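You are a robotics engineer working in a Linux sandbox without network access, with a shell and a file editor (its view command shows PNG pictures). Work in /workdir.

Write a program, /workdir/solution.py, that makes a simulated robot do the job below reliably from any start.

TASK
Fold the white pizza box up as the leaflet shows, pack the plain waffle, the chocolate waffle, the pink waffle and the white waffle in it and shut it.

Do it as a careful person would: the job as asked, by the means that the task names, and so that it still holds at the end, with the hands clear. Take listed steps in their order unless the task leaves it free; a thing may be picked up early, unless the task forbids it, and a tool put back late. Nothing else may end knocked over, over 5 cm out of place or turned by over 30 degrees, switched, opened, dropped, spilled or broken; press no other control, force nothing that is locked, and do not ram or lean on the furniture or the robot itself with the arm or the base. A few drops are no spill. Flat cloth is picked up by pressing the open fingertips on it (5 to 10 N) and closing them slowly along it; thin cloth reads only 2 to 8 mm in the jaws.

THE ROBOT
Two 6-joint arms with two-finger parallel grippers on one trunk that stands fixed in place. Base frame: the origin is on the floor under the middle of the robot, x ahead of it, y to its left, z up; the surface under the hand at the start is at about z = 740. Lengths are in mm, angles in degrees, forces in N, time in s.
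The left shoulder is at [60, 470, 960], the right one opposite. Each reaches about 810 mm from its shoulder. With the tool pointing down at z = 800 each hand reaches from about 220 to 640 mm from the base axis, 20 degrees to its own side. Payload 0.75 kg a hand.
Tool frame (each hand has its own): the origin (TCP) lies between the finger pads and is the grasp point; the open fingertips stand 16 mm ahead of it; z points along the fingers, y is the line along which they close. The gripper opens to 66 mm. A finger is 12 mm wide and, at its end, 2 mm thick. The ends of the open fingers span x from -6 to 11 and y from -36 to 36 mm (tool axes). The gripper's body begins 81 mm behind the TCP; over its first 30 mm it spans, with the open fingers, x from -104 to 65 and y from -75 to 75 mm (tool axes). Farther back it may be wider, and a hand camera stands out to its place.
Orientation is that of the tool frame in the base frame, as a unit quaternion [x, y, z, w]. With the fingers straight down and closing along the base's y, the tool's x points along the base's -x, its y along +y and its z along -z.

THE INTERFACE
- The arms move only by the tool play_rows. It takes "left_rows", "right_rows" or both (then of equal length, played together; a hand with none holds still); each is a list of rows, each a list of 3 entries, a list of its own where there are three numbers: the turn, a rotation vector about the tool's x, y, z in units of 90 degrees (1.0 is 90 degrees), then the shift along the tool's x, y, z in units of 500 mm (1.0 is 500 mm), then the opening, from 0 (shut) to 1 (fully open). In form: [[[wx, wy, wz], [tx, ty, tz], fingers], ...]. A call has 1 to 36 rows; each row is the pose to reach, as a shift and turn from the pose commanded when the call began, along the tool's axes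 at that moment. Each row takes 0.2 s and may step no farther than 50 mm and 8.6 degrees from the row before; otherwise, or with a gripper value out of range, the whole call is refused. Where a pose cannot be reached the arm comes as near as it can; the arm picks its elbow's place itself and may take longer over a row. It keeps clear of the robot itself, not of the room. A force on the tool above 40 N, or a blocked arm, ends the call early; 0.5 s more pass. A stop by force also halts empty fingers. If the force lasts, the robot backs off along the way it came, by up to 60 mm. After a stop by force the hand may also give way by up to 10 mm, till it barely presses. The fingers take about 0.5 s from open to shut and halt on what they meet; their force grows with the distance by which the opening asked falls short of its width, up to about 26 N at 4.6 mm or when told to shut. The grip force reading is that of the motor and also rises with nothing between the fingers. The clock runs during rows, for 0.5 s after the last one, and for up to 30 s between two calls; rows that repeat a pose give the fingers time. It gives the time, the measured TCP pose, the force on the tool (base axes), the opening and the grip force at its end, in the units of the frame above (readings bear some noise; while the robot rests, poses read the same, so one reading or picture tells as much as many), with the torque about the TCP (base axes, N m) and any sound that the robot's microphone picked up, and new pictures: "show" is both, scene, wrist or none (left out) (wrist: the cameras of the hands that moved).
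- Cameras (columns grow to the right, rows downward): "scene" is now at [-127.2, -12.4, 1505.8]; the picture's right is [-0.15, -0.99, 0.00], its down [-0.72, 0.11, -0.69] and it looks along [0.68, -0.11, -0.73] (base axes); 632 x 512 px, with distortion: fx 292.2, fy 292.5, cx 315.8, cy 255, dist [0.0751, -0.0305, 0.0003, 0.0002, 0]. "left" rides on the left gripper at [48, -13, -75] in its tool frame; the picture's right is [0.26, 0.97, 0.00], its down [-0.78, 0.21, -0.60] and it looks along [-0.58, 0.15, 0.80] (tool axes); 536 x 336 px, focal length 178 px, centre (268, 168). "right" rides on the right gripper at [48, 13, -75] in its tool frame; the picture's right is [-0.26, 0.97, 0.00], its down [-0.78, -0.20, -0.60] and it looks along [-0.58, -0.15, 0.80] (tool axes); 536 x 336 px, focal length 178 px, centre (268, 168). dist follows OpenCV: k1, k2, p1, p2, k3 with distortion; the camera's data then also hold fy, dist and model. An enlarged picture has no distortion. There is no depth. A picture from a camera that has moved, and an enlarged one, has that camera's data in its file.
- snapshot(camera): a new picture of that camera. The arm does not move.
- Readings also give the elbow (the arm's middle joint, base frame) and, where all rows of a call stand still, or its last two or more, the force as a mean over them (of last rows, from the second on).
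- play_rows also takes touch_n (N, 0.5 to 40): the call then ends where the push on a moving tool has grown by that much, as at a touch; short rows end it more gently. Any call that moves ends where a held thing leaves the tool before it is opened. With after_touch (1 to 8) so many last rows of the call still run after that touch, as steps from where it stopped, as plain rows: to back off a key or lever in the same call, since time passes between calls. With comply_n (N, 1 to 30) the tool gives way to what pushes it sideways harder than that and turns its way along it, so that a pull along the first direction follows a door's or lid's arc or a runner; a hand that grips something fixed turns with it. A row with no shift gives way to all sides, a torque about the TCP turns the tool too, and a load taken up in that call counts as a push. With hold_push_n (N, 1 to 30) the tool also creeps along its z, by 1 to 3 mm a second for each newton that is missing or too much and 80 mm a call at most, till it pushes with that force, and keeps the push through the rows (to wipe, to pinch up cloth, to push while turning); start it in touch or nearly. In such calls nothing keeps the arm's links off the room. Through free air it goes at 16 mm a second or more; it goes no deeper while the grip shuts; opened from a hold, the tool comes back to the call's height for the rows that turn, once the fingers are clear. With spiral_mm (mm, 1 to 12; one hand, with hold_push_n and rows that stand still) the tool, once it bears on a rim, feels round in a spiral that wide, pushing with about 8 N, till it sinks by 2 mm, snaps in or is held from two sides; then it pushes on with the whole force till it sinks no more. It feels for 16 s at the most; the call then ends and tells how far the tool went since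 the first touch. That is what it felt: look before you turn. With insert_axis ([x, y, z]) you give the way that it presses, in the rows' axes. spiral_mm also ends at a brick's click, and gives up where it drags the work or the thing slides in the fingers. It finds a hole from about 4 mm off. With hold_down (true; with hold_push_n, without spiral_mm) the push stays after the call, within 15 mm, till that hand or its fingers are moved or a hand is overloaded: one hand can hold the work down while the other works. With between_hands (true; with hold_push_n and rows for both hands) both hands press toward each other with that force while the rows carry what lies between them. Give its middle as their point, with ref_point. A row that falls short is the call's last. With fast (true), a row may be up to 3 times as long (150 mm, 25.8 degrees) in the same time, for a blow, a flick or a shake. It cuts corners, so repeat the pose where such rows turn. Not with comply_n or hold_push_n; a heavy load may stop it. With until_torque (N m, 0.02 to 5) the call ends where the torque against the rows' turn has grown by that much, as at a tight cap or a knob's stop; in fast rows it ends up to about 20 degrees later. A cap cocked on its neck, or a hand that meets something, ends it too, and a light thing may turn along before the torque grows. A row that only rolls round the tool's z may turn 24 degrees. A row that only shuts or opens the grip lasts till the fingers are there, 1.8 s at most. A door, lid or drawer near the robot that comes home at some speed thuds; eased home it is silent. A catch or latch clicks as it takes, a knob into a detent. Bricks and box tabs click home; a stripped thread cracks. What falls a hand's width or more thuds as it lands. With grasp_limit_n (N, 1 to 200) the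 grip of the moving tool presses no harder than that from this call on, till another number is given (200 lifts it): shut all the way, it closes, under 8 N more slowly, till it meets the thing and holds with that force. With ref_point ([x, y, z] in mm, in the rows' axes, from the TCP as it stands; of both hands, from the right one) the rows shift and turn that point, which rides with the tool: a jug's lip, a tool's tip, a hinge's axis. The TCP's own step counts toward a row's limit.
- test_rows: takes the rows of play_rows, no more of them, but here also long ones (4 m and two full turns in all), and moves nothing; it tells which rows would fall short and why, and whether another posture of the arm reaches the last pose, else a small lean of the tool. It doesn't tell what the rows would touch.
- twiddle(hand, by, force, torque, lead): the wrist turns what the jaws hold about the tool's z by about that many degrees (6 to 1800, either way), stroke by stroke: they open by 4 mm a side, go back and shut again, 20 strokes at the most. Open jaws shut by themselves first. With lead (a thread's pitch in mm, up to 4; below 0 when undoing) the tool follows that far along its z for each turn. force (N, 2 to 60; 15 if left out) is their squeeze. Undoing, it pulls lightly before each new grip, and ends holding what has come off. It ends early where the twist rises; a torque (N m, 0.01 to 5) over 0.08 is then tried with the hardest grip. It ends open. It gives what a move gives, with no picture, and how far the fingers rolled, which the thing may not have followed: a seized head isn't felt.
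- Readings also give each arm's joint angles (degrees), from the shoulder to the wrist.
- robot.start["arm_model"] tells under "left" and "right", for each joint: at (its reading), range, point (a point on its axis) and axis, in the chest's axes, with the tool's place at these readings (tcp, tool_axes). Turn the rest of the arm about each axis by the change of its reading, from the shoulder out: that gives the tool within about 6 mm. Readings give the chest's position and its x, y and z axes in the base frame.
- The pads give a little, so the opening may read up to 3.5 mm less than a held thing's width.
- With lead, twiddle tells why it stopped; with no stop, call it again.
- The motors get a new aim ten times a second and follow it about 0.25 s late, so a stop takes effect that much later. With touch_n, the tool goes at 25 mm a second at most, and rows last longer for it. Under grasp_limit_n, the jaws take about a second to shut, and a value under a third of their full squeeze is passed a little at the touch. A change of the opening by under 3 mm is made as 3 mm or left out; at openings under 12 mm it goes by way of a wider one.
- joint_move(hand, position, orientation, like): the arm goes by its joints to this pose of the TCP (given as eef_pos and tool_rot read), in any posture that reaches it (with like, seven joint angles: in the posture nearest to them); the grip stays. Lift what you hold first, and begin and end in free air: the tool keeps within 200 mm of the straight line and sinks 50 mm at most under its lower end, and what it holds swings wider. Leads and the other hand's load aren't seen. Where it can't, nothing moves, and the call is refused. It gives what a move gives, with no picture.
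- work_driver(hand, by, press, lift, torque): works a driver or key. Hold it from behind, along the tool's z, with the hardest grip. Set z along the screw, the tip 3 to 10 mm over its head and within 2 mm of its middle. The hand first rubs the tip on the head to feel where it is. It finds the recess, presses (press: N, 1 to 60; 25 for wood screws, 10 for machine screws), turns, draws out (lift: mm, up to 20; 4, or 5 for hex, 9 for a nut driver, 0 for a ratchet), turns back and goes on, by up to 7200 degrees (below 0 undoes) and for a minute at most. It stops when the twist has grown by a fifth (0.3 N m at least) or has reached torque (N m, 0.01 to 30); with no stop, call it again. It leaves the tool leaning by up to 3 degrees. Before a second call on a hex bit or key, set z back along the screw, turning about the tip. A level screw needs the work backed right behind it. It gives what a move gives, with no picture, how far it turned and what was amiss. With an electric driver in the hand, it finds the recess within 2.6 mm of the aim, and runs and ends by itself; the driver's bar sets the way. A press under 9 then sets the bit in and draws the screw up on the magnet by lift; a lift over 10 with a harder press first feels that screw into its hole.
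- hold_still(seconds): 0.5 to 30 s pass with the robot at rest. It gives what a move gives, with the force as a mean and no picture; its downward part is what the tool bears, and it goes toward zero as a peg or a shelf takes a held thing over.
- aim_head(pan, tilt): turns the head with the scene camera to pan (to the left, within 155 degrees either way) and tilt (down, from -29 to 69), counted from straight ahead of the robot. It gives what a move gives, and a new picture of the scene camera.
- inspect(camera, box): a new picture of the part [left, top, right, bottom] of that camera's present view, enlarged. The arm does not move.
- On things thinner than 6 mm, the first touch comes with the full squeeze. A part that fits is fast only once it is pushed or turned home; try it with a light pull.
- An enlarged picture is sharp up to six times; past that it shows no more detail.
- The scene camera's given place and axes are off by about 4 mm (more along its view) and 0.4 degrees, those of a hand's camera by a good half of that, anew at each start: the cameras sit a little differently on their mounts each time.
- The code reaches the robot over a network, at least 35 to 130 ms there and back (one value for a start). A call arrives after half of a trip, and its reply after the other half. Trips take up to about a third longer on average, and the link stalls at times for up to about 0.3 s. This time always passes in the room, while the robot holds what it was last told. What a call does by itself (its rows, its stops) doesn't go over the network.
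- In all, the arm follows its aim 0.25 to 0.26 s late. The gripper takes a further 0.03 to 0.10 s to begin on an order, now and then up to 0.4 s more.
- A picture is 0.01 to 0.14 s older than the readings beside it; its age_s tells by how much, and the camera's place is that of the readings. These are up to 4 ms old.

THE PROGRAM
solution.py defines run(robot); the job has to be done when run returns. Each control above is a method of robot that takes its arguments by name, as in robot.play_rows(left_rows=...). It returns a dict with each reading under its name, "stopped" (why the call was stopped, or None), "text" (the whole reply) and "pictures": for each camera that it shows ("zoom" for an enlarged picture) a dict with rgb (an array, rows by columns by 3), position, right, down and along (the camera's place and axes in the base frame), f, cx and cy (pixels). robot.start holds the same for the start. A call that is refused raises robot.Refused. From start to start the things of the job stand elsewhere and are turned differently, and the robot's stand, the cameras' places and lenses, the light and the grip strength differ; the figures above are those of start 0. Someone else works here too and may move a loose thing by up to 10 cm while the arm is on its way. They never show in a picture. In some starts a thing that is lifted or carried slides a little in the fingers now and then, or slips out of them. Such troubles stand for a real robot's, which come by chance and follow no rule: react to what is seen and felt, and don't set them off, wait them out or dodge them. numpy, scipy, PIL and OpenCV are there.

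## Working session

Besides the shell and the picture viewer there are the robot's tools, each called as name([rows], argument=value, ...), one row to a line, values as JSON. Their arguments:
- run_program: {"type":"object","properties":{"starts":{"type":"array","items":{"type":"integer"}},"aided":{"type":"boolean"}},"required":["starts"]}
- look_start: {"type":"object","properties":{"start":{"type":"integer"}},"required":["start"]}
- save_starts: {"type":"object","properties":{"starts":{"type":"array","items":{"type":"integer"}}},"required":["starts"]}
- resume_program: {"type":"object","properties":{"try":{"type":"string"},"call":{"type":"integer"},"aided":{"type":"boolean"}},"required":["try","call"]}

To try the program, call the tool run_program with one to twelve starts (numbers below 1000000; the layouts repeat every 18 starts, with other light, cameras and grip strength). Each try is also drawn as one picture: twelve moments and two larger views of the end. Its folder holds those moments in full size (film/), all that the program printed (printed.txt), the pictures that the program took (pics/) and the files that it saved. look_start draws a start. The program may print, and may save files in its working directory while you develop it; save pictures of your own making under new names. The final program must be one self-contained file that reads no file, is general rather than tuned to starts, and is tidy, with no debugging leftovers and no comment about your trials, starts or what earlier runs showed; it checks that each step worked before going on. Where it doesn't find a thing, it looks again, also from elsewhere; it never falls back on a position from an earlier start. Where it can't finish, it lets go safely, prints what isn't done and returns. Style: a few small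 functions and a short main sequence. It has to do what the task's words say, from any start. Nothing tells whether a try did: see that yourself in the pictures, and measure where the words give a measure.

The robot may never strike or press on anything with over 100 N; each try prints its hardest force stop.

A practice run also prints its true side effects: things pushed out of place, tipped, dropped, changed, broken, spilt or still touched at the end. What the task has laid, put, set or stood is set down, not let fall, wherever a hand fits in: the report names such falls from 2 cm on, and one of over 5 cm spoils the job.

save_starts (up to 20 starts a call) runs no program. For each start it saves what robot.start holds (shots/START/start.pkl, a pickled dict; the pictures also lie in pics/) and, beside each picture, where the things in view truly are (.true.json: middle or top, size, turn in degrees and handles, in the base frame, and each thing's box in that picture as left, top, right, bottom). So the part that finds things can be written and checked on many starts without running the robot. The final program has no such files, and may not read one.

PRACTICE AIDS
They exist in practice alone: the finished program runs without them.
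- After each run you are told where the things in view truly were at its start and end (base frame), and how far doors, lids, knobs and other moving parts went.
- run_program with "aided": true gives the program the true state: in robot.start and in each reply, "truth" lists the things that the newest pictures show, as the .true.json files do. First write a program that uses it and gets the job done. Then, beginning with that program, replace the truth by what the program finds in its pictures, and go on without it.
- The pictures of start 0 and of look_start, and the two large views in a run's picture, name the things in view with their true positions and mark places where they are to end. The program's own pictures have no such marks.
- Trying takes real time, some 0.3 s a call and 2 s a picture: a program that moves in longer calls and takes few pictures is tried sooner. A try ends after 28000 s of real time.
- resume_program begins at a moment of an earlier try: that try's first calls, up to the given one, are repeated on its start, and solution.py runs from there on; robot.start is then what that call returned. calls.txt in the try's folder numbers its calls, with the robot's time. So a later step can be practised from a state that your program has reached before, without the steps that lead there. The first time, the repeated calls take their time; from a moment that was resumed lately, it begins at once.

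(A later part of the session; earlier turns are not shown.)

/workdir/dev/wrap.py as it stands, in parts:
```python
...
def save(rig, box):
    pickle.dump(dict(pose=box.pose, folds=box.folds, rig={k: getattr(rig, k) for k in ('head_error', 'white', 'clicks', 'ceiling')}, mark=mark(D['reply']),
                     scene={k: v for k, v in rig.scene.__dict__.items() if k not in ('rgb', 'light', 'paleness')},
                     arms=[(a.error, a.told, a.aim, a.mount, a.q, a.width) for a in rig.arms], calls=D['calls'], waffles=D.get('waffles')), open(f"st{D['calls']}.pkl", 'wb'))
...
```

```bash
cd /workdir && python3 - <<'E'
from PIL import Image, ImageDraw
rows=[(135,['718_zoom','721_right','735_zoom','745_zoom']),(136,['672_zoom','676_right','686_zoom','689_right']),(137,['646_zoom','649_right','663_zoom','666_right'])]
W,H=440,330
out=Image.new('RGB',(W*4,H*3))
for r,(s,names) in enumerate(rows):
    for c,n in enumerate(names):
        im=Image.open(f'runs/084_start{s}/pics/{n}.png').convert('RGB'); im.thumbnail((W,H))
        ImageDraw.Draw(im).text((3,3),f'{s} {n}',fill='yellow'); out.paste(im,(c*W,r*H))
out.save('pics/repicks084.png')
E
sed -n 666,675p runs/084_start135/calls.txt; echo; sed -n 595,603p runs/084_start137/calls.txt; echo; sed -n 578,584p runs/084_start137/calls.txt
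```

```text
666 1285.9 s play_rows
667 1287.4 s hold_still
668 1290.1 s play_rows
669 1290.8 s play_rows
670 1292.0 s play_rows
671 1293.1 s play_rows
672 1294.2 s play_rows
673 1297.6 s play_rows
674 1298.3 s joint_move
675 1300.3 s joint_move

595 1181.2 s play_rows
596 1182.7 s hold_still
597 1185.5 s play_rows
598 1186.5 s play_rows
599 1187.6 s play_rows
600 1188.8 s play_rows
601 1190.0 s play_rows
602 1193.3 s play_rows
603 1194.8 s joint_move

578 1149.3 s play_rows
579 1150.9 s hold_still
580 1156.3 s play_rows
581 1156.3 s snapshot
582 1158.7 s play_rows
583 1159.9 s play_rows
584 1161.5 s play_rows
```

View /workdir/pics/repicks084.png

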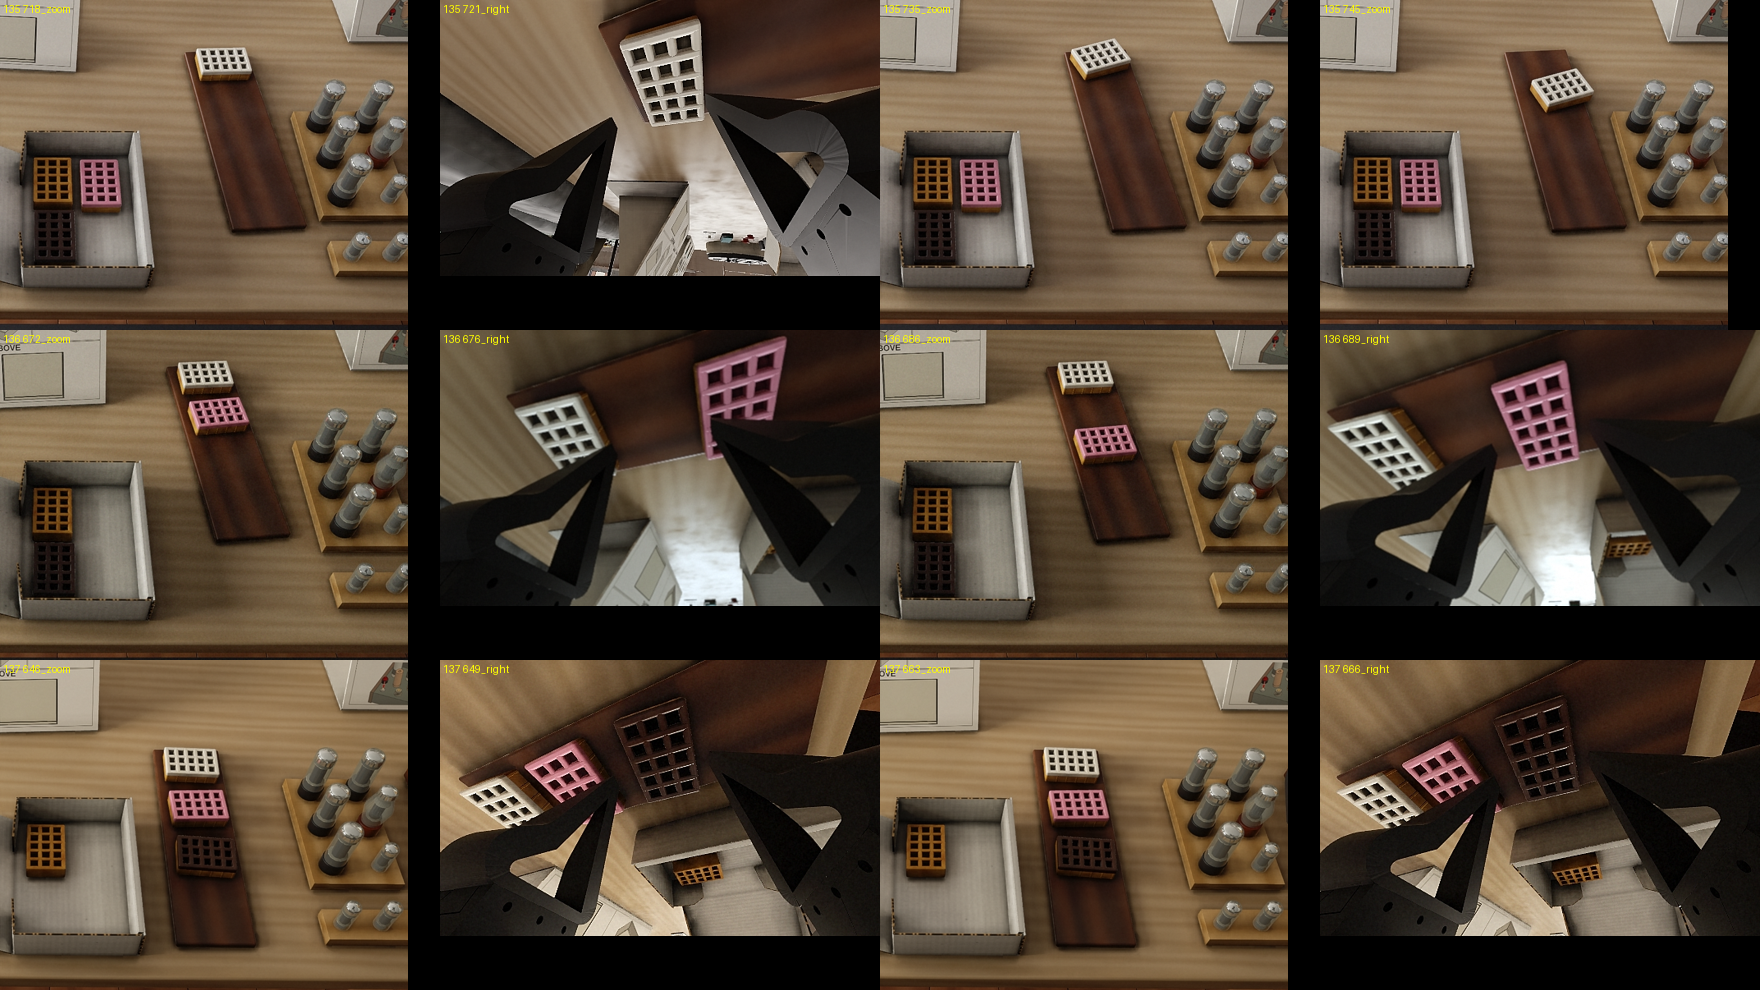

